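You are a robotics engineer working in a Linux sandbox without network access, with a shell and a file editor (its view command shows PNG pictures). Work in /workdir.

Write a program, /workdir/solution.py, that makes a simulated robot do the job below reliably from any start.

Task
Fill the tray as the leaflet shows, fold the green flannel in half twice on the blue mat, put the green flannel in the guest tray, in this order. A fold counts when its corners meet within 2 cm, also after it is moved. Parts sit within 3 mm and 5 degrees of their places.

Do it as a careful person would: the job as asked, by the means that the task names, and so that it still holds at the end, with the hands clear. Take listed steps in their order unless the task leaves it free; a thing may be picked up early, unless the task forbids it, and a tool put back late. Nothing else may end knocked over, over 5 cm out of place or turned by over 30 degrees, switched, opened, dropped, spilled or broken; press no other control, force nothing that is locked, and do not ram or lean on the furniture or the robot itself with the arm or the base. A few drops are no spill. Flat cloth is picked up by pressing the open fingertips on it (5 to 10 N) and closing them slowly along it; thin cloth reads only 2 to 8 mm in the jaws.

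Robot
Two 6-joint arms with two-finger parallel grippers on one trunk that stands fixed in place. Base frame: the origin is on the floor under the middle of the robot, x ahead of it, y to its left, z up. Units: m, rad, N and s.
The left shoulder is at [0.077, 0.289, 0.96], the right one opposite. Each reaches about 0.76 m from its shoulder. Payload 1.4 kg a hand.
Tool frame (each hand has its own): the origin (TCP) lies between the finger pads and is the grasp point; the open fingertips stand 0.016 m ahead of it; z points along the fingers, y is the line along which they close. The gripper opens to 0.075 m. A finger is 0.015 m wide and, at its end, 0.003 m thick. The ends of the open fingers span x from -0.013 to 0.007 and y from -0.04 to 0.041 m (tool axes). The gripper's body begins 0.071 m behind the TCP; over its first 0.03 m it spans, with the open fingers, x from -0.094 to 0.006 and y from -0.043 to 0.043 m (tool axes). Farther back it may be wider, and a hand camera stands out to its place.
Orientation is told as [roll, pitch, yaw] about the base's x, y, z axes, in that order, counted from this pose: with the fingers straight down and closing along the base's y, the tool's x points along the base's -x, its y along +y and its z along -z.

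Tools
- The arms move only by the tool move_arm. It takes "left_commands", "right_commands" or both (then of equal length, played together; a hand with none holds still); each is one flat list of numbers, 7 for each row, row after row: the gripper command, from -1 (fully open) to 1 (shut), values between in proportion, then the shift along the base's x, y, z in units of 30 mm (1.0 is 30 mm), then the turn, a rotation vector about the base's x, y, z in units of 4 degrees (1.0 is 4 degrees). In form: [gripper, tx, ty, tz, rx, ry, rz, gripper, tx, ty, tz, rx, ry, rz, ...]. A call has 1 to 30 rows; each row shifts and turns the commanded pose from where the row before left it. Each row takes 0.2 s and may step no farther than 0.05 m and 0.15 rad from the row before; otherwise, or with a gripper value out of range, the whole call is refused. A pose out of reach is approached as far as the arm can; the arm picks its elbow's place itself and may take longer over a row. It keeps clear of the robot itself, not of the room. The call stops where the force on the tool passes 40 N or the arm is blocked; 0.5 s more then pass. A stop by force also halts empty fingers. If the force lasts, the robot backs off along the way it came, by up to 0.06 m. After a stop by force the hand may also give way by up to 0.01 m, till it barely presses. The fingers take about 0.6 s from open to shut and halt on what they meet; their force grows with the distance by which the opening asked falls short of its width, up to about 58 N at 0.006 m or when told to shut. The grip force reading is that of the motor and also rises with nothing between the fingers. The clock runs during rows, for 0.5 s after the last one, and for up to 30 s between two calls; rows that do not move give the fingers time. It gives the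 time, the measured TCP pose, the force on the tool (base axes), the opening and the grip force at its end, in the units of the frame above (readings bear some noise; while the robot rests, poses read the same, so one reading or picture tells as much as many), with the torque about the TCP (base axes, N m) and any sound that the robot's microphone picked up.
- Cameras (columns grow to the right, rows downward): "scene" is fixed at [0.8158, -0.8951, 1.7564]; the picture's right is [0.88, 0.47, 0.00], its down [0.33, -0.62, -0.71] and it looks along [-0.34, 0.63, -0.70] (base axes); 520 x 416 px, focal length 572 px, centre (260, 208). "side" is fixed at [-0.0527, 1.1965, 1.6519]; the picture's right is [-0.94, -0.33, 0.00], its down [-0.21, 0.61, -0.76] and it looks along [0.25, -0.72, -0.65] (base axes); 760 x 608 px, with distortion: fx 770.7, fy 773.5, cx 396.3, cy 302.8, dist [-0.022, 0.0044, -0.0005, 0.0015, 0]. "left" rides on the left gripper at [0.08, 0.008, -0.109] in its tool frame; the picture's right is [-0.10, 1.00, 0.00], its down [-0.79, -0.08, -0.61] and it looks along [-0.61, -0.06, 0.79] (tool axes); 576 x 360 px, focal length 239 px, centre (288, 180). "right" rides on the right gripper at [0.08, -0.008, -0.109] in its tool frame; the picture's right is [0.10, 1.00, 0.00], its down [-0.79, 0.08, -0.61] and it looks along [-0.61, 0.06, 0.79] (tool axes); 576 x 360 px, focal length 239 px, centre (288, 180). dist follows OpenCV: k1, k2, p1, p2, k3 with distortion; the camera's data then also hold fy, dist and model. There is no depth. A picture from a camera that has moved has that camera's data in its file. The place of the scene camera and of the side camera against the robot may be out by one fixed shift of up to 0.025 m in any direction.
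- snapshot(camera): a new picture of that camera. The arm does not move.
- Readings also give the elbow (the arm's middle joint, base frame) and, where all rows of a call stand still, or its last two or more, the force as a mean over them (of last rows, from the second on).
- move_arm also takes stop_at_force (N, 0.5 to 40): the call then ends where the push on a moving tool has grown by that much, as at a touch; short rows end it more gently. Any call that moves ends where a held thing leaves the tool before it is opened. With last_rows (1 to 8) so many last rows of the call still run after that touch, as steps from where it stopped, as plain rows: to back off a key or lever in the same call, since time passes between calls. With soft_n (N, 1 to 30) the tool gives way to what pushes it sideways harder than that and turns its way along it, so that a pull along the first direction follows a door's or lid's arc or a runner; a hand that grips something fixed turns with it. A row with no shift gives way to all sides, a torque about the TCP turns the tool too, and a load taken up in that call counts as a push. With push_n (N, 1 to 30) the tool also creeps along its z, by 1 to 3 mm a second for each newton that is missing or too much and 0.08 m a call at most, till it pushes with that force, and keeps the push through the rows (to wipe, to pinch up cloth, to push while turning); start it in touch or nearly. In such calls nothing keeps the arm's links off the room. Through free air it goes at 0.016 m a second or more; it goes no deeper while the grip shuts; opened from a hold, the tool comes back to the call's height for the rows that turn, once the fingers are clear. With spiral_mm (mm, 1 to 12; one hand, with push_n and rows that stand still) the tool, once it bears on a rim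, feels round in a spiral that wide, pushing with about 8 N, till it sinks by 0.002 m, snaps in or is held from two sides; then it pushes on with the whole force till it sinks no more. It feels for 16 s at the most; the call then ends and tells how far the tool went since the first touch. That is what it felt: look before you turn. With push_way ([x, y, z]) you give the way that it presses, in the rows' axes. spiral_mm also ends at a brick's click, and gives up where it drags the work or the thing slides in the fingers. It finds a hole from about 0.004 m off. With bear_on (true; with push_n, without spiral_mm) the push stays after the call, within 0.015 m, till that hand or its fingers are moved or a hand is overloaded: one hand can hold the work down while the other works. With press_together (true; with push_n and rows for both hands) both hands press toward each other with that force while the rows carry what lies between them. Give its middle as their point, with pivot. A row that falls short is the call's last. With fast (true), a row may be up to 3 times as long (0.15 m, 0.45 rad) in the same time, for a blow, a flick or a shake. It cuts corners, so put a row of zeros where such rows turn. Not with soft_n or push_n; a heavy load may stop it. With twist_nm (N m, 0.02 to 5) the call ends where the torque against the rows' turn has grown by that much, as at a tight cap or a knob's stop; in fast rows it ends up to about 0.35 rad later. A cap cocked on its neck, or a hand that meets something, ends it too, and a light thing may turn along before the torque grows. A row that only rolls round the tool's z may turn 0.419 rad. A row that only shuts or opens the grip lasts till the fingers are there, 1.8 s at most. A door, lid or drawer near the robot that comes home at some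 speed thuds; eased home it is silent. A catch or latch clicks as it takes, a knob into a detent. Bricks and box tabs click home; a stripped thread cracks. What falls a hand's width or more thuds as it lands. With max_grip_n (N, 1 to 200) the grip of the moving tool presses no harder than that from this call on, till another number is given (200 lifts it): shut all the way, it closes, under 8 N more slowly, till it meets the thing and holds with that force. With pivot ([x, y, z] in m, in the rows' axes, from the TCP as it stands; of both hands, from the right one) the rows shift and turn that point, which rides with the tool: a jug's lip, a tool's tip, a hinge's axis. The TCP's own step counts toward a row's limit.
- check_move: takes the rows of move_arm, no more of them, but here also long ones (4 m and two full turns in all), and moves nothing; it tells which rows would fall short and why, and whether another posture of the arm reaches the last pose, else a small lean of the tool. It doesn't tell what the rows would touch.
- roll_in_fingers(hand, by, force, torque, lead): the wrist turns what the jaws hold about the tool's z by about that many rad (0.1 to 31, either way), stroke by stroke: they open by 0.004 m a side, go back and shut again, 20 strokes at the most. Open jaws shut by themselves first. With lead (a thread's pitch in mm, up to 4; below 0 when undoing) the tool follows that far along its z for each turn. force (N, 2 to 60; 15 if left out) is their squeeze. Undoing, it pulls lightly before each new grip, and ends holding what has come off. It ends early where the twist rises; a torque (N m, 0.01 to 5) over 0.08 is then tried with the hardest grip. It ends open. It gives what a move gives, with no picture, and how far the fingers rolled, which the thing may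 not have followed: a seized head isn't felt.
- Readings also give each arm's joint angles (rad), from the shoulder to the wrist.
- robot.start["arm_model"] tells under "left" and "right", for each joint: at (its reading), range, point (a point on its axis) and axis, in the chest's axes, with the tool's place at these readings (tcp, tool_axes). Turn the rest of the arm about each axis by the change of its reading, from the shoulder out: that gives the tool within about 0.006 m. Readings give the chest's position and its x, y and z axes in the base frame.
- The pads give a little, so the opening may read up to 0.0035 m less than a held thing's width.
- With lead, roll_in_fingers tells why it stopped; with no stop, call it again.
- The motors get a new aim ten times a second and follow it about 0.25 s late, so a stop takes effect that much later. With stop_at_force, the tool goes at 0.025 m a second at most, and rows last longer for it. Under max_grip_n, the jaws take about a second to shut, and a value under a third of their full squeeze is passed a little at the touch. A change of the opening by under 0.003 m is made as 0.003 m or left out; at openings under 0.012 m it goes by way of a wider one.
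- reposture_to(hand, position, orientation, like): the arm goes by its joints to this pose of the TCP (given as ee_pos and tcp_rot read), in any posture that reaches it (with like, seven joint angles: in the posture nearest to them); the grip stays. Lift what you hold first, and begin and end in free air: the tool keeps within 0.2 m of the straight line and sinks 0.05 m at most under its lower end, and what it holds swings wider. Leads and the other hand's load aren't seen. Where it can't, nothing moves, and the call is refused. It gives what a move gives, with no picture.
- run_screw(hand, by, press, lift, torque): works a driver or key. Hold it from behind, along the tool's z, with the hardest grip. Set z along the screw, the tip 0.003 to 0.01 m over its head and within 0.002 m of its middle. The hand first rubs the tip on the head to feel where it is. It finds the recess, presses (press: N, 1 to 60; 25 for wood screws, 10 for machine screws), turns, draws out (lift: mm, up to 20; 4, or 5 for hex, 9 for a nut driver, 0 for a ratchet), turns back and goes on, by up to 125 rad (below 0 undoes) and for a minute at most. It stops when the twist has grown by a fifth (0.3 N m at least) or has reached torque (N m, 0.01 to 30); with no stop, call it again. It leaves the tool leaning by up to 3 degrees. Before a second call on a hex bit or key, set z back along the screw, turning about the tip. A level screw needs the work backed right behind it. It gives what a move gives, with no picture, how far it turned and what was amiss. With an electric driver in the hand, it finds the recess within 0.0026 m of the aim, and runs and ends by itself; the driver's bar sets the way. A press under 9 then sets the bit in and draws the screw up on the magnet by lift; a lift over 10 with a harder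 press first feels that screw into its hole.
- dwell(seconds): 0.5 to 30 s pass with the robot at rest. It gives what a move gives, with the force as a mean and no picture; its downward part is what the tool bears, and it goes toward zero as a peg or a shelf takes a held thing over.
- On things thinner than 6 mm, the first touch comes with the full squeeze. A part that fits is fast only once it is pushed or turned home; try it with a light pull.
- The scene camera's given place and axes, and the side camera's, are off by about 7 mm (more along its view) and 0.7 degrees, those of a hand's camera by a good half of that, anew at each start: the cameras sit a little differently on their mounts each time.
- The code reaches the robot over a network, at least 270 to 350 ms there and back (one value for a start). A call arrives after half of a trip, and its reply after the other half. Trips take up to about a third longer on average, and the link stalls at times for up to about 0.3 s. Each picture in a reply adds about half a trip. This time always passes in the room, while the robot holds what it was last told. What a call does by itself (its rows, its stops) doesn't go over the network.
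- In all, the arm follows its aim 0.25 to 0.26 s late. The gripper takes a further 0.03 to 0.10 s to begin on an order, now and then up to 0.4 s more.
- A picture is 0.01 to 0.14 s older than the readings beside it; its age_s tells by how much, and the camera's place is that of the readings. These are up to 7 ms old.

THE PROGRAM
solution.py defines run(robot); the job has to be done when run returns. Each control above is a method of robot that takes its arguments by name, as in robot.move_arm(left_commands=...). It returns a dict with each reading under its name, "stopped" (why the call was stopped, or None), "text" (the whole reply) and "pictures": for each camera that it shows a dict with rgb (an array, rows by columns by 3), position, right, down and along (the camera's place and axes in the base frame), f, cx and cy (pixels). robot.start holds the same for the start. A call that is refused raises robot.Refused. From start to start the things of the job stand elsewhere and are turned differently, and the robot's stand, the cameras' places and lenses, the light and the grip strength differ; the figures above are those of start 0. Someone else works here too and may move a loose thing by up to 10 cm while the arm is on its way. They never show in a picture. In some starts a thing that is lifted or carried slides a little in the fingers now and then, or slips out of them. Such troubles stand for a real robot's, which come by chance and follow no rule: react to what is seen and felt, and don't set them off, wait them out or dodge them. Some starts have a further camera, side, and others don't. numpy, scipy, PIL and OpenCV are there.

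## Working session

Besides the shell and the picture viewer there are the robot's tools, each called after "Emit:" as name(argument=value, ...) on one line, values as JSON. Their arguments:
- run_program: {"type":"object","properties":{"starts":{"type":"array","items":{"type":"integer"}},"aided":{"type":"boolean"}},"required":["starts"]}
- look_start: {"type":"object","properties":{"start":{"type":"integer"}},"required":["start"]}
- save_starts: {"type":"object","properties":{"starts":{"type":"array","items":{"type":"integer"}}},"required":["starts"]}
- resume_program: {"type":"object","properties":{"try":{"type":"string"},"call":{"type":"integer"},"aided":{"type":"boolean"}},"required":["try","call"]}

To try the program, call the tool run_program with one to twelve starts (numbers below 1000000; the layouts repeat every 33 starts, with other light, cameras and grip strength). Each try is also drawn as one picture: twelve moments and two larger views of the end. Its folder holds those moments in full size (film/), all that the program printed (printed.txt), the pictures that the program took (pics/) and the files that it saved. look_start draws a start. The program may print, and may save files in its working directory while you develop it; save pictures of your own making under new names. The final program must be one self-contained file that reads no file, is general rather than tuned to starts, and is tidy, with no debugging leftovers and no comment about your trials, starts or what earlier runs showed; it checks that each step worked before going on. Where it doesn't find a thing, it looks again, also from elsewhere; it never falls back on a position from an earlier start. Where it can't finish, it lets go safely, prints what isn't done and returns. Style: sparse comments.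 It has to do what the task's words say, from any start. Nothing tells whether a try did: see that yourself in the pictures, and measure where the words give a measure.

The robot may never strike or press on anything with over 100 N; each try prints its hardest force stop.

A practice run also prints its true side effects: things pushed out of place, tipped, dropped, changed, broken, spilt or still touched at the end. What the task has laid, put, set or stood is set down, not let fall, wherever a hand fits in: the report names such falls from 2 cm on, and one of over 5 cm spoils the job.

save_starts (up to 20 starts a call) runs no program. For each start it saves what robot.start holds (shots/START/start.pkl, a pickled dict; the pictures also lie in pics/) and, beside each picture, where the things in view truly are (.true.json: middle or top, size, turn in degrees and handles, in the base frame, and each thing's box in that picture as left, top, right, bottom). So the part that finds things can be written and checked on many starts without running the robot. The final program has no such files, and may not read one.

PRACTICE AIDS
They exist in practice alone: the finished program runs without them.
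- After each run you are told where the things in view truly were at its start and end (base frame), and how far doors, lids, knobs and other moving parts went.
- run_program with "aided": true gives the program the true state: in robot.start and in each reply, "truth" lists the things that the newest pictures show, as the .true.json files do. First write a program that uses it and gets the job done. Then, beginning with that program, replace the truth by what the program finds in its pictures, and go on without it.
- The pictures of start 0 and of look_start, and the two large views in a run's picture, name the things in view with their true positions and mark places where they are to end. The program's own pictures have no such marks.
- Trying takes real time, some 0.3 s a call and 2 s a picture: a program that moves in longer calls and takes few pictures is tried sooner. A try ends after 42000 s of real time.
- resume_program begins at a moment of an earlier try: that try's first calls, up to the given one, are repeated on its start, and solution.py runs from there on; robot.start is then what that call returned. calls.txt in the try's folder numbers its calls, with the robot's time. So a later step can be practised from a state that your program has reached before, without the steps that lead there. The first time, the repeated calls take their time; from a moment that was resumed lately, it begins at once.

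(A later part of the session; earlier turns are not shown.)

```bash
cd /workdir && cat src/rig.py
```

```text
# ---------------------------------------------------------------- room to move

def box_distance(points, pose, half):
    d = np.abs((points - pose[0]) @ pose[1]) - half
    return norm(np.maximum(d, 0)) + np.minimum(d.max(-1), 0)


@functools.lru_cache(None)
def hand_balls(hand, opening):
    """The hand as balls (x, y, z, radius) in the tool's frame."""
    balls = []
    for z in (0.016, 0.012, 0.007, 0.0, -0.008, -0.016, -0.025, -0.033, -0.04, -0.048, -0.06, -0.07):
        far, thick = (np.interp(-z, -FINGER[:, 0], FINGER[:, k]) for k in (1, 2))
        for x in np.linspace(far, FINGER_NEAR, 2 + int(-far / 0.009)):
            balls += [(x, side * (opening / 2 + y), z, 0.0) for side in (-1, 1) for y in (0, thick)]
    balls += [(x, y, z, 0.008) for x in np.linspace(-0.087, -0.002, 6) for y in np.linspace(-0.04, 0.04, 6) for z in (-0.066, -0.082)]
    balls += [(-0.044, 0, z, 0.035) for z in (-0.11, -0.14, -0.17)]
    balls += [(x, 0.006 * SIDE[hand], -0.117, 0.01) for x in (0.0, 0.015, 0.03, 0.045, 0.06)]
    return np.array(balls + [(0.085, 0.008 * SIDE[hand], -0.117, 0.024)])


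def link_balls(hand, q):
    shoulder, elbow, wrist, centre = chain(hand, q)[1][1:5]
    balls = [np.r_[a + (b - a) * s, 0.04] for a, b in ((shoulder, elbow), (elbow, wrist)) for s in (0.4, 0.6, 0.8, 1.0)]
    return np.array(balls + [np.r_[wrist, 0.05], np.r_[centre, 0.05]])


BULKY_HAND = np.array([[-0.044, 0, -0.12, 0.04], [-0.044, 0, -0.07, 0.068], [-0.02, 0.025, -0.03, 0.035], [-0.02, -0.025, -0.03, 0.035],
                       [0, 0, 0, 0.025], [0.085, 0, -0.117, 0.034], [0.035, 0, -0.117, 0.025]])


def moved_balls(pose, balls):
    return np.c_[carry(pose, balls[:, :3]), balls[:, 3]]


PLATE = (np.array([0.0375, 0.0, 0.87]), np.eye(3)), np.array([0.1175, 0.42, 0.027])


def robot_distance(points):
    d = box_distance(points, *PLATE) - 0.008
    for hand in SIDE:
        d = np.minimum(d, norm(points - arm_base(hand) + [0, 0, 0.02]) - 0.07)
    return d


def tray_distance(points, tray):
    local = (points - at(tray, TABLE)) @ rz(tray[2])
    xy, z = local[..., :2], local[..., 2]
    d = box_distance(local, (np.zeros(3), np.eye(3)), np.r_[TRAY_HALF, TRAY_HIGH])
    return np.maximum(d, np.minimum(BAY_HALF - np.abs(xy - BAY).max(-1), z - BAY_FLOOR))


def floor_at(xy, tray):
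    """The height of table or tray at these places."""
    local = (xy - tray[:2]) @ rz(tray[2])[:2, :2]
    return TABLE + np.where(np.all(np.abs(local - BAY) < BAY_HALF, -1), BAY_FLOOR, TRAY_HIGH) * np.all(np.abs(local) < TRAY_HALF, -1)


def leaflet_distance(points, tray):
    x, y, z = np.moveaxis((points - at(tray, TABLE)) @ rz(tray[2]), -1, 0)
    return np.maximum(np.maximum(0.83 * (0.24 - x) + 0.56 * z, y - 0.23), z - 0.27)


def laundry_distance(points, mat):
    x, y, z = np.moveaxis((points - at(mat, TABLE)) @ rz(mat[2]), -1, 0)
    return np.maximum(z - 0.06, np.minimum(0.28 - y, np.maximum(0.2 - x, -y)))


# ---------------------------------------------------------------- the robot

PARKED = {hand: (np.array([0.24, 0.56 * SIDE[hand], 0.99]), tool_rot(0.9 * SIDE[hand], 0.2)) for hand in SIDE}


def spline(waypoints, lengths, pace):
    """Rows along a chain of legs, gentle at both ends; a leg is a function of its share."""
    ends = np.cumsum(lengths)
    total = max(ends[-1], 1e-6)
    count = max(2, int(np.ceil(total / pace + min(2.0, total / pace * 2))))
    speed = np.minimum(np.minimum(np.arange(count) + 0.5, np.arange(count)[::-1] + 0.3) / 2, 1)
    out = []
    for s in np.cumsum(speed) / speed.sum() * total:
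        k = min(np.searchsorted(ends, s), len(ends) - 1)
        out.append(waypoints[k](1 - (ends[k] - s) / max(lengths[k], 1e-9)))
    return out


def stride(a, b):
    d = gap(a, b)
    return max(norm(d[:3]), 0.3 * norm(d[3:]))


class Arm:
    STICK = np.array([0.003, 0.008, 0.007, 0.005, 0.005, 0.004])

    def __init__(self, hand, reading):
        self.hand = hand
        self.flaws = FLAW_MEAN
        self.sense = np.zeros(6)
        self.q = None
        self.hear(reading)
        self.aim, self.unsure = self.read, True
        self.load = np.zeros((0, 4))
        self.grip = 1 - 2 * min(self.opening / JAW, 1)
        self.given_mount = compose(invert(self.read), View(reading['pictures'][hand]).given)
        self.mount, self.mounts_read = self.given_mount, 1

    def hear(self, reading):
        get = lambda name: np.array(reading[f'{self.hand}_{name}'], float)
        q = np.delete(get('joint angles'), 2)
        if self.q is not None:
            self.sense = np.clip(self.sense + (q - self.q) / 0.003 * (np.abs(q - self.q) > 0.0025), -1, 1)
        self.q = q
        self.read = get('ee_pos'), Rot.from_euler('xyz', get('tcp_rot')).as_matrix() @ DOWN
        self.opening, self.force = float(get('opening')), get('contact_force')

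    @property
    def pose(self):
        return flawed(self.hand, self.flaws, self.read, self.q, self.sense)[0]

    def pose_at(self, q):
        return flawed(self.hand, self.flaws, fk(self.hand, q), q, np.zeros(6))[0]

    def joints_for(self, pose):
        return joints_for(self.hand, self.flaws, pose)

    def reaches(self, pose, margin=0.03):
        return slack(self.joints_for(pose)) > margin

    def command_for(self, pose):
        if not self.reaches(pose, -0.02):
            pose = self.leaning(pose, most=0.2, margin=-0.02)
        if pose is None:
            raise Trouble(f'the {self.hand} arm does not reach there')
        return fk(self.hand, self.joints_for(pose))

    def aimed_joints(self):
        q = ik(self.hand, self.aim)
        return self.q if q is None else q

    def aimed(self):
        return self.pose_at(self.aimed_joints())

    def give(self, pose):
        """How far the fingertips yield upward per newton."""
        tool, points, axes = chain(self.hand, self.joints_for(pose))
        return (cross(axes, tip_of(tool) - points)[:, 2] ** 2 / JOINT_STIFFNESS).sum()

    def leaning(self, pose, toward=None, most=1.8, margin=0.04, least=0.0):
        """The pose, leant outward about its fingertips as far as it takes to reach it; None if that does not help."""
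        way = rz(facing(self.hand, pose[0]) if toward is None else toward)
        for lean in np.arange(least, most, 0.025):
            leant = tip_pose(tip_of(pose), way @ ry(-lean) @ way.T @ pose[1])
            if self.reaches(leant, margin):
                return leant
        return None


class Rig:
    def __init__(self, robot):
        self.robot = robot
        self.arms = {hand: Arm(hand, robot.start) for hand in SIDE}
        self.cameras = [name for name in ('scene', 'side') if name in robot.start['pictures']]
        self.world = None
        self.things = []
        self.casts = {}
        self.stopped = None

    def call(self, control, **arguments):
        reply = getattr(self.robot, control)(**arguments)
        for arm in self.arms.values():
            arm.hear(reply)
        self.stopped = reply['stopped']
        return reply

    def send(self, commands, grips=None, rest=0, **options):
        """Play commanded poses, hand by hand; true if the call was not stopped."""
        count = max(len(poses) for poses in commands.values()) + rest
        rows = {}
        for hand, poses in commands.items():
            arm = self.arms[hand]
            poses = [arm.aim] + list(poses)
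            poses += poses[-1:] * (count + 1 - len(poses))
            grip = np.broadcast_to((grips or {}).get(hand, arm.grip), count)
            rows[hand] = np.c_[grip, [gap(b, a) for a, b in zip(poses, poses[1:])]]
            arm.aim, arm.grip = poses[-1], float(grip[-1])
        parts = np.max([np.maximum(norm(r[:, 1:4]) / 0.049, norm(r[:, 4:]) / 0.147) for r in rows.values()], 0).astype(int) + 1
        count = parts.sum()
        for hand, r in rows.items():
            rows[hand] = np.repeat(np.c_[r[:, 0], r[:, 1:] / parts[:, None] / np.repeat([0.03, np.radians(4)], 3)], parts, 0)
        for k in range(0, count, 30):
            reply = self.call('move_arm', **{f'{hand}_commands': r[k:k + 30].ravel().tolist() for hand, r in rows.items()}, **options)
            lost = self.stopped or 'out of reach' in reply['text']
            if lost or 'push_n' in options:
                for hand in rows:
                    self.arms[hand].aim, self.arms[hand].unsure = self.arms[hand].read, not self.stopped
            if lost:
                return False
        return True

    def follow(self, paths, pace=0.04, grips=None, rest=0, **options):
        """Move the hands together along straight legs through true poses."""
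        chains = {hand: [self.arms[hand].aimed()] + list(poses) for hand, poses in paths.items()}
        legs = range(max(map(len, chains.values())) - 1)
        lengths = [max(stride(c[k], c[k + 1]) for c in chains.values()) for k in legs]
        rows = spline([lambda s, k=k: {hand: between(c[k], c[k + 1], s) for hand, c in chains.items()} for k in legs], lengths, pace)
        return self.send({hand: [self.arms[hand].command_for(row[hand]) for row in rows] for hand in paths}, grips, rest, **options)

    def line(self, arm, *poses, pace=0.03, opening=None, **options):
        grips = None if opening is None else {arm.hand: 1 - 2 * opening / JAW}
        return self.follow({arm.hand: poses}, pace, grips, **options)

    def swing(self, arm, joints, pace=0.04, opening=None, **options):
        """Move through joint postures."""
        if arm.unsure:
            self.anchor(arm)
        qs = [arm.aimed_joints()] + list(joints)
        dense = [a + (b - a) * s for a, b in zip(qs, qs[1:]) for s in np.linspace(0, 1, 8, endpoint=False)] + qs[-1:]
        poses = [fk(arm.hand, q) for q in dense]
        legs = [lambda s, a=a, b=b: fk(arm.hand, a + (b - a) * s) for a, b in zip(dense, dense[1:])]
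        rows = spline(legs, [stride(a, b) for a, b in zip(poses, poses[1:])], pace)
        return self.send({arm.hand: rows}, None if opening is None else {arm.hand: 1 - 2 * opening / JAW}, **options)

    def anchor(self, arm):
        """Make the commanded pose a known one."""
        p, R = arm.aim = arm.read
        arm.unsure = False
        try:
            self.call('reposture_to', hand=arm.hand, position=p.tolist(), orientation=Rot.from_matrix(R @ DOWN).as_euler('xyz').tolist())
        except self.robot.Refused:
            pass

    def clearance(self, arm, qs, opening=None, table=True, ignore=(), load=True):
        """The least room that arm, hand and load have in these postures."""
        shape = hand_balls(arm.hand, round(max(arm.opening, 0) if opening is None else opening, 3))
        shape = np.vstack([shape, arm.load]) if load else shape
        hand = np.vstack([moved_balls(arm.pose_at(q), shape) for q in qs])
        links = np.vstack([link_balls(arm.hand, q) for q in qs])
        balls = np.vstack([hand, links])
        points, tray = balls[:, :3], self.world.tray
        rooms = [tray_distance(points, tray), leaflet_distance(points, tray), laundry_distance(points, self.world.mat)]
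        rooms += [thing.distance(points) for thing in self.things if thing not in ignore]
        other = next(a for a in self.arms.values() if a is not arm)
        other_links = link_balls(other.hand, other.q)
        rooms += [norm(points - b[:3]) - b[3] - 0.02 for b in np.vstack([moved_balls(other.pose, BULKY_HAND), other_links])]
        if table:
            rooms.append(points[:, 2] - TABLE)
        apart = norm(links[:, None, :3] - other_links[:, :3]).min() - 0.17
        return min((np.min(rooms, 0) - balls[:, 3]).min(), (robot_distance(hand[:, :3]) - hand[:, 3]).min(), apart)

    def way(self, arm, start, goal, opening=None):
        """Postures that lead from one to the other with room to spare, or None."""
        wanted = min(0.025, self.clearance(arm, [start], opening), self.clearance(arm, [goal], opening)) - 0.003

        def raised(q, z, inward):
            p, R = arm.pose_at(q)
            p = at(p[:2] + inward * unit(arm_base(arm.hand)[:2] - p[:2]), max(p[2], TABLE + z))
            pose = arm.leaning((p, R), most=1.0)
            return pose and arm.joints_for(pose)

        routes = [[]]
        for inward, z in itertools.product((0, 0.06, -0.06), (0.1, 0.14, 0.18, 0.24, 0.3)):
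            a, b = raised(start, z, inward), raised(goal, z, inward)
            routes += [[a], [b], [a, b]]
        for route in routes:
            if any(q is None for q in route):
                continue
            qs = [start] + route + [goal]
            steps = [max(2, int(stride(fk(arm.hand, a), fk(arm.hand, b)) / 0.015)) for a, b in zip(qs, qs[1:])]
            dense = [a + (b - a) * s for a, b, n in zip(qs, qs[1:], steps) for s in np.arange(1, n + 1) / n]
            if all(self.clearance(arm, dense[k::3], opening) > wanted for k in range(min(3, len(dense)))):
                return qs[1:]
        return None

    def travel(self, arm, pose, opening=None, pace=0.042, **options):
        goal = arm.joints_for(pose)
        if slack(goal) < 0:
            raise Trouble(f'the {arm.hand} arm does not reach there')
        widest = max(arm.opening, opening or 0)
        route = self.way(arm, arm.aimed_joints(), goal, widest)
        if route is None:
            raise Trouble(f'no free way for the {arm.hand} arm')
        return self.swing(arm, route, pace, opening, **options)

    def park(self, arm):
        return self.travel(arm, PARKED[arm.hand])

    def jaws(self, arm, opening, rows=1, **options):
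        grips = np.linspace(arm.grip, 1 - 2 * opening / JAW, rows + 1)[1:]
        return self.send({arm.hand: [arm.aim] * rows}, {arm.hand: grips}, **options)

    def settle(self, arm, pose, within=0.0007, tries=6, weights=(1, 1, 1)):
        """Work the joints against their friction till the tool rests at this pose."""
        for _ in range(tries):
            miss = gap(pose, arm.pose)
            if norm(miss[:3] * weights) < within and norm(miss[3:]) < 0.015:
                return True
            now, aimed = ik(arm.hand, arm.read), ik(arm.hand, arm.aim)
            wanted = ik(arm.hand, nudged(arm.read, miss))
            if now is None or aimed is None or wanted is None:
                return False
            error = wanted - now
            way = np.clip(error / np.array([0.001, 0.0015, 0.002, 0.003, 0.004, 0.008]), -1, 1)
            way *= np.abs(way) > 0.6
            held = aimed - now
            lead = np.where(way > 0, np.maximum(held, 0.8 * Arm.STICK), np.where(way < 0, np.minimum(held, -0.8 * Arm.STICK), held))
            goal = fk(arm.hand, now + lead + 0.9 * error * (way != 0))
            if not self.send({arm.hand: [between(arm.aim, goal, 0.6), goal]}):
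                return False
        return norm(gap(pose, arm.pose)[:3] * weights) < within

    def picture(self, camera):
        view = View(self.robot.snapshot(camera=camera)['pictures'][camera])
        view.camera = camera
        if camera in self.arms:
            arm = self.arms[camera]
            arm.mounts_read += 1
            arm.given_mount = between(arm.given_mount, compose(invert(arm.read), view.given), 1 / arm.mounts_read)
            view.hand, view.opening = camera, arm.opening
            view.state = compose(view.given, invert(arm.given_mount)), arm.q, arm.sense
        return view

    def place_view(self, view):
        arm = self.arms[view.hand]
        view.mount = arm.mount
        view.mask_gripper(arm.mount, view.opening)
        view.tray_met = self.world.sight(view)
        view.tool = compose(view.pose, invert(arm.mount))
        self.balance(view)
        for arm in self.arms.values():
            arm.flaws = self.world.flaws(arm.hand)
        return view

    def balance(self, view):
        """Take out the camera's colour cast, as judged by the mat."""
        logs = np.log(cv2.GaussianBlur(view.colour, (0, 0), 0.8))
        hues = logs[..., 1:2] - logs[..., ::2]
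        spots = np.array(list(itertools.product(np.linspace(-0.95, 0.95, 40), repeat=2))) * MAT_HALF
        spots = carry(flat_pose(self.world.mat), np.c_[spots, np.zeros(len(spots))])
        uv = view.project(spots[view.local(spots)[:, 2] > 0.05])
        found = sample(hues, np.vstack([uv[view.sees(uv)], [0, 0]]))[:-1]
        found = found[found[:, 0] - found[:, 1] > 0.2]
        casts = self.casts.setdefault(view.camera, [])
        if len(found) > 150:
            casts.append(np.median(found, 0) - MAT_HUES)
        view.hues = hues - (np.median(casts, 0) if casts else np.zeros(2)).astype(np.float32)

    def look(self, arm):
        return self.place_view(self.picture(arm.hand))

    def inspect(self, arm, target, distance, leans=(0.0, 1.2), swerves=(0, 0.5, -0.5), spin=0.0, opening=JAW):
        """Look at a place from as steeply above as the arm can."""
        for lean, swerve in itertools.product(np.arange(*leans, 0.1), swerves):
            pose = watching(arm.hand, target, distance, lean, spin, swerve)
            q = arm.joints_for(pose)
            if slack(q) > 0.05 and self.clearance(arm, [q], opening) > 0.02:
                self.travel(arm, pose, opening)
                return self.look(arm)
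        raise Trouble(f'the {arm.hand} hand finds no place to look from')


def facing(hand, point):
    return bearing(point[:2] - arm_base(hand)[:2])


def watching(hand, target, distance, lean, spin=0.0, swerve=0.0, off_axis=0.33):
    """The tool pose whose camera sees the target from that far, in the clear part of its picture."""
    R = tool_rot(facing(hand, target) + swerve, lean, spin)
    return target - R @ (np.array([0.08, 0, -0.109]) + distance * np.array([-np.sin(off_axis), 0, np.cos(off_axis)])), R
```

```bash
cd /workdir && cat src/parts.py src/setup.py src/dev.py src/z0.py
```

```text
# ---------------------------------------------------------------- seeing the parts

# Two ends of a stretch of log(green/red), log(green/blue), and its width.
COLOURS = {'green': (0.28, 0.4, 0.38, 0.48, 0.16), 'orange': (-0.45, 0.5, -0.57, 1.0, 0.07), 'pink': (-0.52, 0.03, -0.35, -0.06, 0.1),
           'white': (-0.03, 0.07, -0.11, 0.13, 0.055), 'teal': (0.12, -0.02, 0.42, -0.07, 0.055), 'lilac': (-0.19, -0.25, -0.16, -0.2, 0.08),
           'red': (-1.0, 0.35, -0.75, 0.1, 0.2), 'bamboo': (-0.23, 0.4, -0.38, 0.8, 0.05), 'blue': (0.1, -0.13, 0.4, -0.3, 0.09)}


def likeness(hues, colour):
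    *ends, width = COLOURS[colour]
    a, b = np.float32(ends).reshape(2, 2)
    share = np.clip((hues - a) @ (b - a) / ((b - a) @ (b - a)), 0, 1)
    return np.clip(2 - norm(hues - a - share[..., None] * (b - a)) / width * 1.3, 0, 1)


def ring(z, a, b=None, r=None):
    """A circle, an ellipse, or with r an oblong with round corners; given in mm."""
    angles = (np.arange(40) + 0.5) * np.pi / 20
    way, half = np.c_[np.cos(angles), np.sin(angles)], np.array([a, a if b is None else b])
    return np.c_[way * half if r is None else np.sign(way) * (half - r) + r * way, np.full(40, z)] / 1000


class Piece:
    """A convex piece of a part, spanned by rings."""

    def __init__(self, colour, *rings):
        self.colour = colour
        self.points = np.vstack([ring(*r) for r in rings])
        self.planes = np.unique(ConvexHull(self.points).equations.round(5), axis=0)
        low, high = self.points.min(0), self.points.max(0)
        self.middle, self.half = (low + high) / 2, (high - low) / 2
        self.rounding = rings[1][3] / 1000 if len(rings[1]) > 3 else self.half[:2].min()
        shares = np.random.default_rng(0).uniform(0, 1, (24, 2))
        sides = ring(*rings[0])[::5].repeat(3, 0), ring(*rings[-1])[::5].repeat(3, 0)
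        self.core = (sides[0] + (0.15 + 0.7 * shares[:, :1]) * (sides[1] - sides[0])) * np.c_[0.8 * np.sqrt(shares[:, [1, 1]]), np.ones(24)]

    def crossed(self, points, eye, margin=0.0005):
        room, rate = points @ self.planes[:, :3].T + self.planes[:, 3] + margin, (eye - points) @ self.planes[:, :3].T
        share = -room / np.where(rate == 0, 1e-12, rate)
        return np.where(rate < 0, share, 0).max(1) < np.where(rate >= 0, share, 1).min(1)

    def distance(self, points):
        d = np.abs(points - self.middle) - self.half
        flat = d[..., :2] + self.rounding
        d = np.stack([norm(np.maximum(flat, 0)) + np.minimum(flat.max(-1), 0) - self.rounding, d[..., 2]], -1)
        return norm(np.maximum(d, 0)) + np.minimum(d.max(-1), 0)


class Shape:
    def __init__(self, pieces, rims=(), mouth=None, is_round=True, labelled=False):
        self.pieces, self.is_round, self.labelled = pieces, is_round, labelled
        self.rims = [ring(*r) for r in rims] + ([ring(*mouth)] if mouth else [])
        self.mouth = mouth and Piece(None, (mouth[0] - 0.1, *mouth[1:]), (mouth[0] + 2, *mouth[1:]))
        self.points = np.vstack([piece.points for piece in pieces])
        self.height, self.radius = self.points[:, 2].max(), norm(self.points[:, :2]).max()
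        self.middle = self.height / 2 * UP

    def hides(self, points, eye):
        hidden = np.any([piece.crossed(points, eye) for piece in self.pieces], 0)
        return hidden & ~self.mouth.crossed(points, eye, 0.0) if self.mouth else hidden

    def contour(self, view, camera):
        """Points on its outlines and rims, their outward picture normals, and the piece of each (-1 on a rim)."""
        rows = []
        for k, points in list(enumerate(piece.points for piece in self.pieces)) + [(-1, rim) for rim in self.rims]:
            uv = view.project(points, camera)
            order = cv2.convexHull(uv.astype(np.float32), returnPoints=False)[:, 0]
            loop = np.c_[points, uv][np.r_[order, order[0]]]
            sides = np.diff(loop, axis=0)
            ends = np.cumsum(norm(sides[:, 3:]))
            marks = np.linspace(0, ends[-1], int(np.clip(ends[-1] / 2.5, 8, 120)), endpoint=False)
            i = np.searchsorted(ends, marks, 'right')
            spots = loop[i + 1] - sides[i] * ((ends[i] - marks) / norm(sides[i, 3:]))[:, None]
            normals = unit(np.roll(spots[:, 3:], -1, 0) - np.roll(spots[:, 3:], 1, 0))[:, ::-1] * [1, -1]
            keep = (normals * unit(sides[i, 3:])[:, ::-1] * [1, -1]).sum(1) > 0.9
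            if k < 0:
                keep &= np.any([piece.crossed(spots[:, :3], 2 * spots[:, :3] - camera[0], 0.0012) for piece in self.pieces], 0)
            rows.append(np.c_[spots[:, :3], normals, np.full(len(i), k)][keep])
        rows = np.vstack(rows)
        rows = rows[~np.any([piece.crossed(rows[:, :3], camera[0]) for piece in self.pieces], 0)]
        return rows[:, :3], rows[:, 3:5], rows[:, 5].astype(int)


def bottle(colour):
    return Shape([Piece(colour, (0, 13.5), (1.5, 14.9), (59.5, 14.9), (63.3, 13.7), (66.4, 10.3)),
                  Piece(colour, (66.4, 10.3), (81.3, 10.3), (81.9, 9.7))], labelled=True)


TUBE = Shape([Piece('blue', (0, 11.3), (20.5, 11.3)), Piece('white', (20.5, 11.4), (52, 12.7, 7.3), (84, 14, 0.6))], is_round=False)
DISH = Shape([Piece('teal', (0, 37.2, 25.2, 6), (10, 39, 27, 8), (16.6, 39, 27, 8), (17.5, 38.2, 26.2, 7.2))],
             mouth=(17.2, 35.8, 23.8, 4.5), is_round=False)
SOAP = Shape([Piece('lilac', (0, 24.2, 13.2, 1), (4.8, 29, 18, 6.5), (1.4, 27.6, 16.6, 5), (20.4, 27.6, 16.6, 5), (17, 29, 18, 6.5),
                    (21.8, 24.2, 13.2, 1))], is_round=False)
POT = Shape([Piece('white', (0, 24), (44.5, 24.1), (44.8, 23.8))], [(44.5, 24.1)], mouth=(44.6, 21.2))
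CANDLE = Shape([Piece('red', (0, 17.4), (26.2, 18.9))], [(26.2, 18.9)])
LID = Shape([Piece('bamboo', (0, 20), (5.9, 20)), Piece('bamboo', (5.9, 24), (11.6, 24)),
             Piece('bamboo', (11.6, 7.6), (25.8, 7.6), (26.8, 6.6))], [(11.6, 24)])


class Fixtures:
    """The tray and the robot's base plate, as they block the view."""

    def __init__(self, world):
        self.world = world

    def hides(self, points, eye):
        def at_height(z):
            return points + np.clip((z - points[:, 2:]) / np.maximum(eye[2] - points[:, 2:], 1e-3), 0, 1) * (eye - points)

        by_plate = np.any([box_distance(at_height(z), *PLATE) < 0.006 for z in (0.845, 0.895)], 0)
        return by_plate | (tray_distance(at_height(TABLE + TRAY_HIGH - 0.001), self.world.tray) < -0.0005)


class Thing:
    def __init__(self, name, shape):
        self.name, self.shape = name, shape
        self.pose = None

    def distance(self, points):
        local = (points - self.pose[0]) @ self.pose[1]
        return np.min([piece.distance(local) for piece in self.shape.pieces], 0)

    def hides(self, points, eye):
        middle = carry(self.pose, self.shape.middle)
        if norm(cross(middle - eye, unit(points - eye))).min(initial=1) > np.hypot(self.shape.radius, self.shape.height / 2):
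            return np.zeros(len(points), bool)
        back = invert(self.pose)
        return self.shape.hides(carry(back, points), carry(back, eye))


class Sight:
    """What one view shows of a shape at about a pose."""

    def __init__(self, view, shape, pose, screens):
        self.view, self.shape = view, shape
        points, normals, pieces = shape.contour(view, compose(invert(pose), view.pose))
        self.full = len(points)
        shown = self.shown(carry(pose, points), screens)
        self.points, self.normals, self.pieces = points[shown], normals[shown], pieces[shown]

    def shown(self, points, screens):
        view = self.view
        shown = view.sees(view.project(points), 4) & (view.local(points)[:, 2] > 0.03)
        for screen in screens:
            shown &= ~screen.hides(points, view.pose[0])
        return shown

    def find(self, pose, reach):
        """The likeliest edge across each point."""
        view, uv, rows = self.view, self.view.project(carry(pose, self.points)), np.arange(len(self.points))
        profiles, offsets = across(view.colour, uv, self.normals, reach + 2)
        level = ndimage.gaussian_filter1d(profiles, 6, axis=1)
        rise = rises(profiles) / norm(level)[..., None]
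        strength = np.sqrt(np.maximum(9 * (rise ** 2).sum(-1) - 8 * (rise * unit(level)).sum(-1) ** 2, 0))
        hues = sample(view.hues, uv[:, None] + offsets[:, None] * self.normals[:, None])
        own = np.ones_like(strength)
        for k, piece in enumerate(self.shape.pieces):
            own[self.pieces == k] = likeness(hues[self.pieces == k], piece.colour)
        fitting = 0.15 + np.roll(own, 9, 1) * (1 - 0.5 * np.roll(own, -9, 1))
        crests = (strength == ndimage.maximum_filter1d(strength, 5, axis=1)) & (np.abs(offsets) <= reach) & (strength > 0.025)
        merit = crests * np.sqrt(np.minimum(strength, 0.25)) * fitting * np.exp(-(offsets / reach) ** 2)
        i = np.clip(merit.argmax(1), 1, len(offsets) - 2)
        a, b, c = (strength[rows, i + k] for k in (-1, 0, 1))
        self.found = uv + self.normals * (offsets[i] + 0.125 * np.clip((a - c) / np.minimum(a - 2 * b + c, -1e-9), -1, 1))[:, None]
        self.trust = crests[rows, i] * np.minimum(b / 0.08, 1) * np.minimum(2 * fitting[rows, i], 1)

    def misfit(self, pose):
        points = carry(pose, self.points)
        pull = self.view.pull(points, self.normals)
        return ((self.found - self.view.project(points)) * self.normals).sum(1), np.c_[pull, cross(points - pose[0], pull)]


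class Fit:
    """A shape's pose, drawn from a guess to the edges in the views; the doubt is the spread of its twist."""

    def __init__(self, shape, guess, views, doubt, screens=(), reaches=(6, 4, 3, 2, 2)):
        info, twist, self.pose = np.linalg.inv(doubt), np.zeros(6), guess
        self.met, self.colour, self.seen, self.sights = 0.0, 0.0, 0.0, []
        for reach in reaches:
            sights = [s for s in (Sight(view, shape, self.pose, screens) for view in views) if len(s.points) > max(10, 0.2 * s.full)]
            if not sights:
                return
            for sight in sights:
                sight.find(self.pose, reach)
            trust = np.concatenate([sight.trust for sight in sights])
            for scale in (reach / 2, reach / 3, reach / 4):
                miss, J = map(np.concatenate, zip(*(sight.misfit(self.pose) for sight in sights)))
                weight = trust * edge_weights(miss, scale)
                twist = twist + np.linalg.solve(J.T * weight @ J + info, J.T @ (weight * miss) - info @ twist)
                self.pose = nudged(guess, twist)
        self.sights, self.spread = sights, np.linalg.inv(J.T * weight @ J + info)
        self.seen = sum(len(sight.points) / sight.full for sight in sights)
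        self.met = np.mean(trust * np.exp(-(miss / 1.0) ** 2))
        shades = []
        for sight, piece in itertools.product(sights, shape.pieces):
            core = carry(self.pose, piece.core)
            hues = sample(sight.view.hues, sight.view.project(core))[sight.shown(core, screens)]
            shades += [np.max([likeness(hues, p.colour) for p in shape.pieces] + [0.6 * shape.labelled * likeness(hues, 'white')], 0)]
        self.colour = np.concatenate(shades + [[0]]).mean()

    @property
    def merit(self):
        return self.met * self.colour * min(1.0, 0.5 + self.seen)


def standing_doubt(shape, shift, yaw=0.3):
    return np.diag([shift, shift, 0.0004, 0.003, 0.003, 1e-4 if shape.is_round else yaw]) ** 2


def grain_of(view):
    """For each pixel the direction of its edge as a doubled angle, short where there is none."""
    if view.grain is None:
        logs = np.log(view.colour)
        g = slopes(np.dstack([logs.mean(2), 2 * (logs - logs.mean(2, keepdims=True))]), 0.8)
        gx, gy = g[..., :4], g[..., 4:]
        tensor = cv2.GaussianBlur(np.dstack([(gx * gx - gy * gy).sum(2), 2 * (gx * gy).sum(2), (gx * gx + gy * gy).sum(2)]), (0, 0), 0.7)
        view.grain = tensor[..., :2] / (tensor[..., 2:] + np.float32(0.02 ** 2))
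    return view.grain


def along_grain(view, uv, normals):
    nx, ny = np.moveaxis(normals, -1, 0)
    return (sample(grain_of(view), uv) * np.stack([nx * nx - ny * ny, 2 * nx * ny], -1)).sum(-1)


def likely_spots(shape, views, spots, screens):
    """The spots where the views best show the shape's colours and rims, the likeliest first."""
    total, count = np.zeros(len(spots)), np.zeros(len(spots))
    around = ring(1000 * shape.height, 1000 * shape.radius + 6)[::5]
    for view in views:
        maps = {piece.colour: likeness(view.hues, piece.colour).astype(np.float32) for piece in shape.pieces}
        middles = spots + shape.middle
        shown = view.sees(view.project(middles), 6) & (view.local(middles)[:, 2] > 0.05)
        for screen in screens:
            shown[shown] = ~screen.hides(middles[shown], view.pose[0])
        count[shown] += 1
        shown &= np.max([sample(cv2.dilate(m, np.ones((7, 7))), view.project(middles)) for m in maps.values()], 0) > 0.3
        if not shown.any():
            continue

        def pixels(points):
            return view.project(spots[shown, None] + points)

        total[shown] += np.mean([sample(maps[p.colour], pixels(p.core[::3] * [0.7, 0.7, 1])).mean(1) for p in shape.pieces], 0)
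        total[shown] -= 0.4 * sample(maps[shape.pieces[-1].colour], pixels(around)).mean(1)
        for rim in shape.rims[:shape.is_round]:
            uv = pixels(rim[::2])
            total[shown] += 2 * along_grain(view, uv, unit(np.roll(uv, 1, 1) - np.roll(uv, -1, 1))[..., ::-1] * [1, -1]).mean(1)
    score = total / (count + 0.7)
    for _ in range(4):
        best = spots[score.argmax()]
        yield best
        score[norm(spots - best) < 0.015] = -1


def best_of(shape, views, poses, shifts, screens):
    """Of all these poses with all these shifts, the one whose contour runs best along the views' edges."""
    scores = np.zeros((len(poses), len(shifts)))
    for score, pose in zip(scores, poses):
        count = 10
        for sight in (Sight(view, shape, pose, screens) for view in views):
            if len(sight.points) > 10:
                uv = sight.view.project(carry(pose, sight.points[::2]) + shifts[:, None])
                score += along_grain(sight.view, uv, sight.normals[::2]).sum(1)
                for k, piece in enumerate(shape.pieces):
                    own = sight.pieces[::2] == k
                    if own.any():
                        score += 0.5 * likeness(sample(sight.view.hues, uv[:, own] - 3 * sight.normals[::2][own]), piece.colour).sum(1)
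                count += uv.shape[1]
        score /= count
    i, j = np.unravel_index(scores.argmax(), scores.shape)
    return shifted(poses[i], shifts[j])


def square_of(reach, step):
    return np.array([(x, y, 0) for x, y in itertools.product(np.arange(-reach, reach + 1e-6, step), repeat=2)])


def find_standing(shape, views, spots, screens):
    """The best fit of the shape, upright on one of the spots."""
    fits = []
    for spot in likely_spots(shape, views, spots, screens):
        yaws = (0.0,) if shape.is_round else np.arange(15) * np.pi / 15
        guess = best_of(shape, views, [(spot, rz(yaw)) for yaw in yaws], square_of(0.012, 0.0015), screens)
        fits.append(Fit(shape, guess, views, standing_doubt(shape, 0.003, 0.15), screens, (4, 3, 3, 3)))
        if fits[-1].merit > 0.45:
            break
    return max(fits, key=lambda fit: fit.merit)


# ---------------------------------------------------------------- getting the bearings

def get_bearings(rig):
    """Find mat and tray, and learn from them where the hands and their cameras truly are."""
    for hand, arm in rig.arms.items():
        rig.swing(arm, [ik(hand, PARKED[hand])], opening=JAW)
    views = [rig.picture(camera) for camera in rig.cameras]
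    scans = [(scan_table(v, False, (0.45, 0.0), (0.25, 0.3)), scan_table(v, True, (0.47, 0.35), (0.25, 0.4))) for v in views]
    (tray, _), (mat, _) = max(scans, key=lambda scan: scan[0][1] + scan[1][1])
    rig.world = World(tray, mat)
    for hand, arm in rig.arms.items():
        for k, (offset, distance, lean, spin, swerve) in enumerate((((0.0, 0.06), 0.36, 0.15, 0, 0), ((0.03, 0.0), 0.3, 0.2, 0.9, -0.3),
                                                                    ((0.0, 0.05), 0.3, 0.2, -0.9, 0.3), ((0.06, 0.0), 0.27, 0.55, 0, 0))):
            for more in np.arange(0, 0.6, 0.1):
                pose = watching(hand, at(rig.world.tray[:2] + offset, TABLE + 0.02), distance, lean + more, spin, swerve)
                pose[0][2] = max(pose[0][2], 0.9)
                if arm.reaches(pose, 0.08):
                    break
            rig.swing(arm, [arm.joints_for(pose)], rest=1)
            view = rig.picture(hand)
            if k == 0:
                arm.mount = fit_mount([view, View(rig.robot.start['pictures'][hand])], arm.given_mount)
            rig.place_view(view)
        stretched = np.array([-SIDE[hand] * facing(hand, rig.world.tray) - 0.25, 0.95, 0.6, 1.43, np.pi / 2, 0.0])
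        rig.swing(arm, [stretched], rest=1)
        rig.look(arm)
        rig.swing(arm, [ik(hand, PARKED[hand])])
    return views


# ---- development hooks
import pickle, time, traceback, atexit
np.set_printoptions(precision=4, suppress=True, linewidth=170)
LOG = []
def say(*a):
    with open('say.txt', 'a') as f: print(f'[{DEV["n"]} {DEV["t"]:.0f}s]', *a, file=f)
DEV = dict(n=0, t=0.0, truth=None, views=0)
_call, _picture, _place = Rig.call, Rig.picture, Rig.place_view
def call_(self, control, **kw):
    r = _call(self, control, **kw); DEV['n'] += 1; DEV['t'] = r['t']; DEV['text'] = r['text']
    if r['stopped'] or 'out of reach' in r['text']:
        say('STOP', r['stopped'], [l for l in r['text'].split('\n') if 'reach' in l])
    return r
class Spy:
    def __init__(s, robot): s.r = robot; s.start = robot.start; s.Refused = robot.Refused; DEV['truth'] = robot.start.get('truth')
    def __getattr__(s, n): return getattr(s.r, n)
    def snapshot(s, camera):
        r = s.r.snapshot(camera=camera); DEV['n'] += 1; DEV['truth'] = r.get('truth'); return r
def picture_(self, camera):
    v = _picture(self, camera); v.n = DEV['n']; v.truth = DEV['truth']; v.camera = camera
    if camera not in self.arms: keep(v)
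    return v
def keep(v):
    d = {k: w for k, w in v.__dict__.items() if k not in ('colour', 'light', 'blue', 'rgb', 'free', 'hues', 'grain')}
    d['png'] = cv2.imencode('.png', v.rgb)[1]
    with open('views.pkl', 'ab') as f: pickle.dump(d, f)
def place_(self, v):
    _place(self, v); v.world = (self.world.tray.copy(), self.world.mat.copy()); v.cast = np.median(self.casts[v.camera], 0) if self.casts.get(v.camera) else np.zeros(2); keep(v); return v
Rig.call, Rig.picture, Rig.place_view = call_, picture_, place_
def true_of(name):
    return next((t for t in DEV['truth'] or [] if t['name'] == name and 'centre' in t), None)
_run = run
def run(robot):
    t = time.process_time()
    try: _run(Spy(robot))
    except Exception:
        say(traceback.format_exc())
    say('cpu', time.process_time() - t)

def save_rig(rig, extra=None):
    robot, rig.robot = rig.robot, None
    def plain(o):
        if isinstance(o, (Rig, Arm, World, View)): return ('@', type(o).__name__, {k: plain(v) for k, v in o.__dict__.items()})
        if isinstance(o, dict): return {k: plain(v) for k, v in o.items()}
        if isinstance(o, list): return [plain(v) for v in o]
        return o
    pickle.dump((plain(rig), extra, DEV['n']), open(f'rig_{DEV["n"]}.pkl', 'wb'))
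    rig.robot = robot
def load_rig(robot, path):
    def rich(o):
        if isinstance(o, tuple) and len(o) == 3 and isinstance(o[0], str) and o[0] == '@':
            x = object.__new__(globals()[o[1]]); x.__dict__.update({k: rich(v) for k, v in o[2].items()}); return x
        if isinstance(o, dict): return {k: rich(v) for k, v in o.items()}
        if isinstance(o, list): return [rich(v) for v in o]
        return o
    rig, extra, DEV['n'] = pickle.load(open(path, 'rb'))
    rig = rich(rig); rig.robot = robot
    return rig, extra
def mine(rig, p):
    """true point -> my frame"""
    t = DEV['tray']
    return np.asarray(p, float) + at(rig.world.tray[:2] - t[:2], 0)

def flannel(): return true_of('green flannel')
def tell(tag=''):
    t = flannel()
    say(tag, t and {k: t[k] for k in ('centre', 'own_corners', 'top_z', 'lies_open') if k in t})
def begin(robot):
    rig = Rig(robot)
    for t in robot.start.get('truth') or []:
        if t['name'] == 'blue mat': DEV['tray'] = np.array(t.get('top', t.get('centre'))) - [0.025, 0.425, 0]
    rig.first = get_bearings(rig); rig.first = None
    say('world', rig.world.tray, rig.world.mat, DEV.get('tray'))
    return rig
def corners(rig): return np.array([mine(rig, c) for c in flannel()['own_corners']])
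def mm(a):
    if isinstance(a, (list, tuple)): return '[' + ' '.join(mm(b) for b in a) + ']'
    if isinstance(a, np.ndarray): return '(' + ','.join(mm(b) for b in a) + ')'
    return '%.0f' % (a * 1000) if isinstance(a, float) else str(a)
def note(tag, f, *a):
    rig = f.rig
    if 'taken' in tag or tag in ('down', 'down2', 'over bay'): rig.picture('scene')
    out = [tag] + [mm(b) for b in a]
    if flannel():
        c = corners(rig); out += ['| T', mm(c - [0, 0, TABLE]), 'open', flannel().get('lies_open')]
        DEV.setdefault('log', []).append((tag, a, c, {h: (arm.pose, arm.opening) for h, arm in rig.arms.items()}))
        pickle.dump(DEV['log'], open('notes.pkl', 'wb'))
        for arm in rig.arms.values():
            if arm.grip > .9:
                d = c - tip_of(arm.pose); k = norm(d).argmin(); out += ['|', arm.hand[0], k, mm(d[k]), 'w%.1f' % (arm.opening * 1000)]
    say(*out)
def spread_of(rig):
    c = corners(rig)[:, :2]
    return mm(np.array([norm(c[i] - c[j]) for i, j in ((0, 1), (1, 2), (2, 3), (3, 0), (0, 2), (1, 3))]))
def resume(robot, path):
    rig, DEV['tray'] = load_rig(robot, '/workdir/runs/' + path)
    return rig
```

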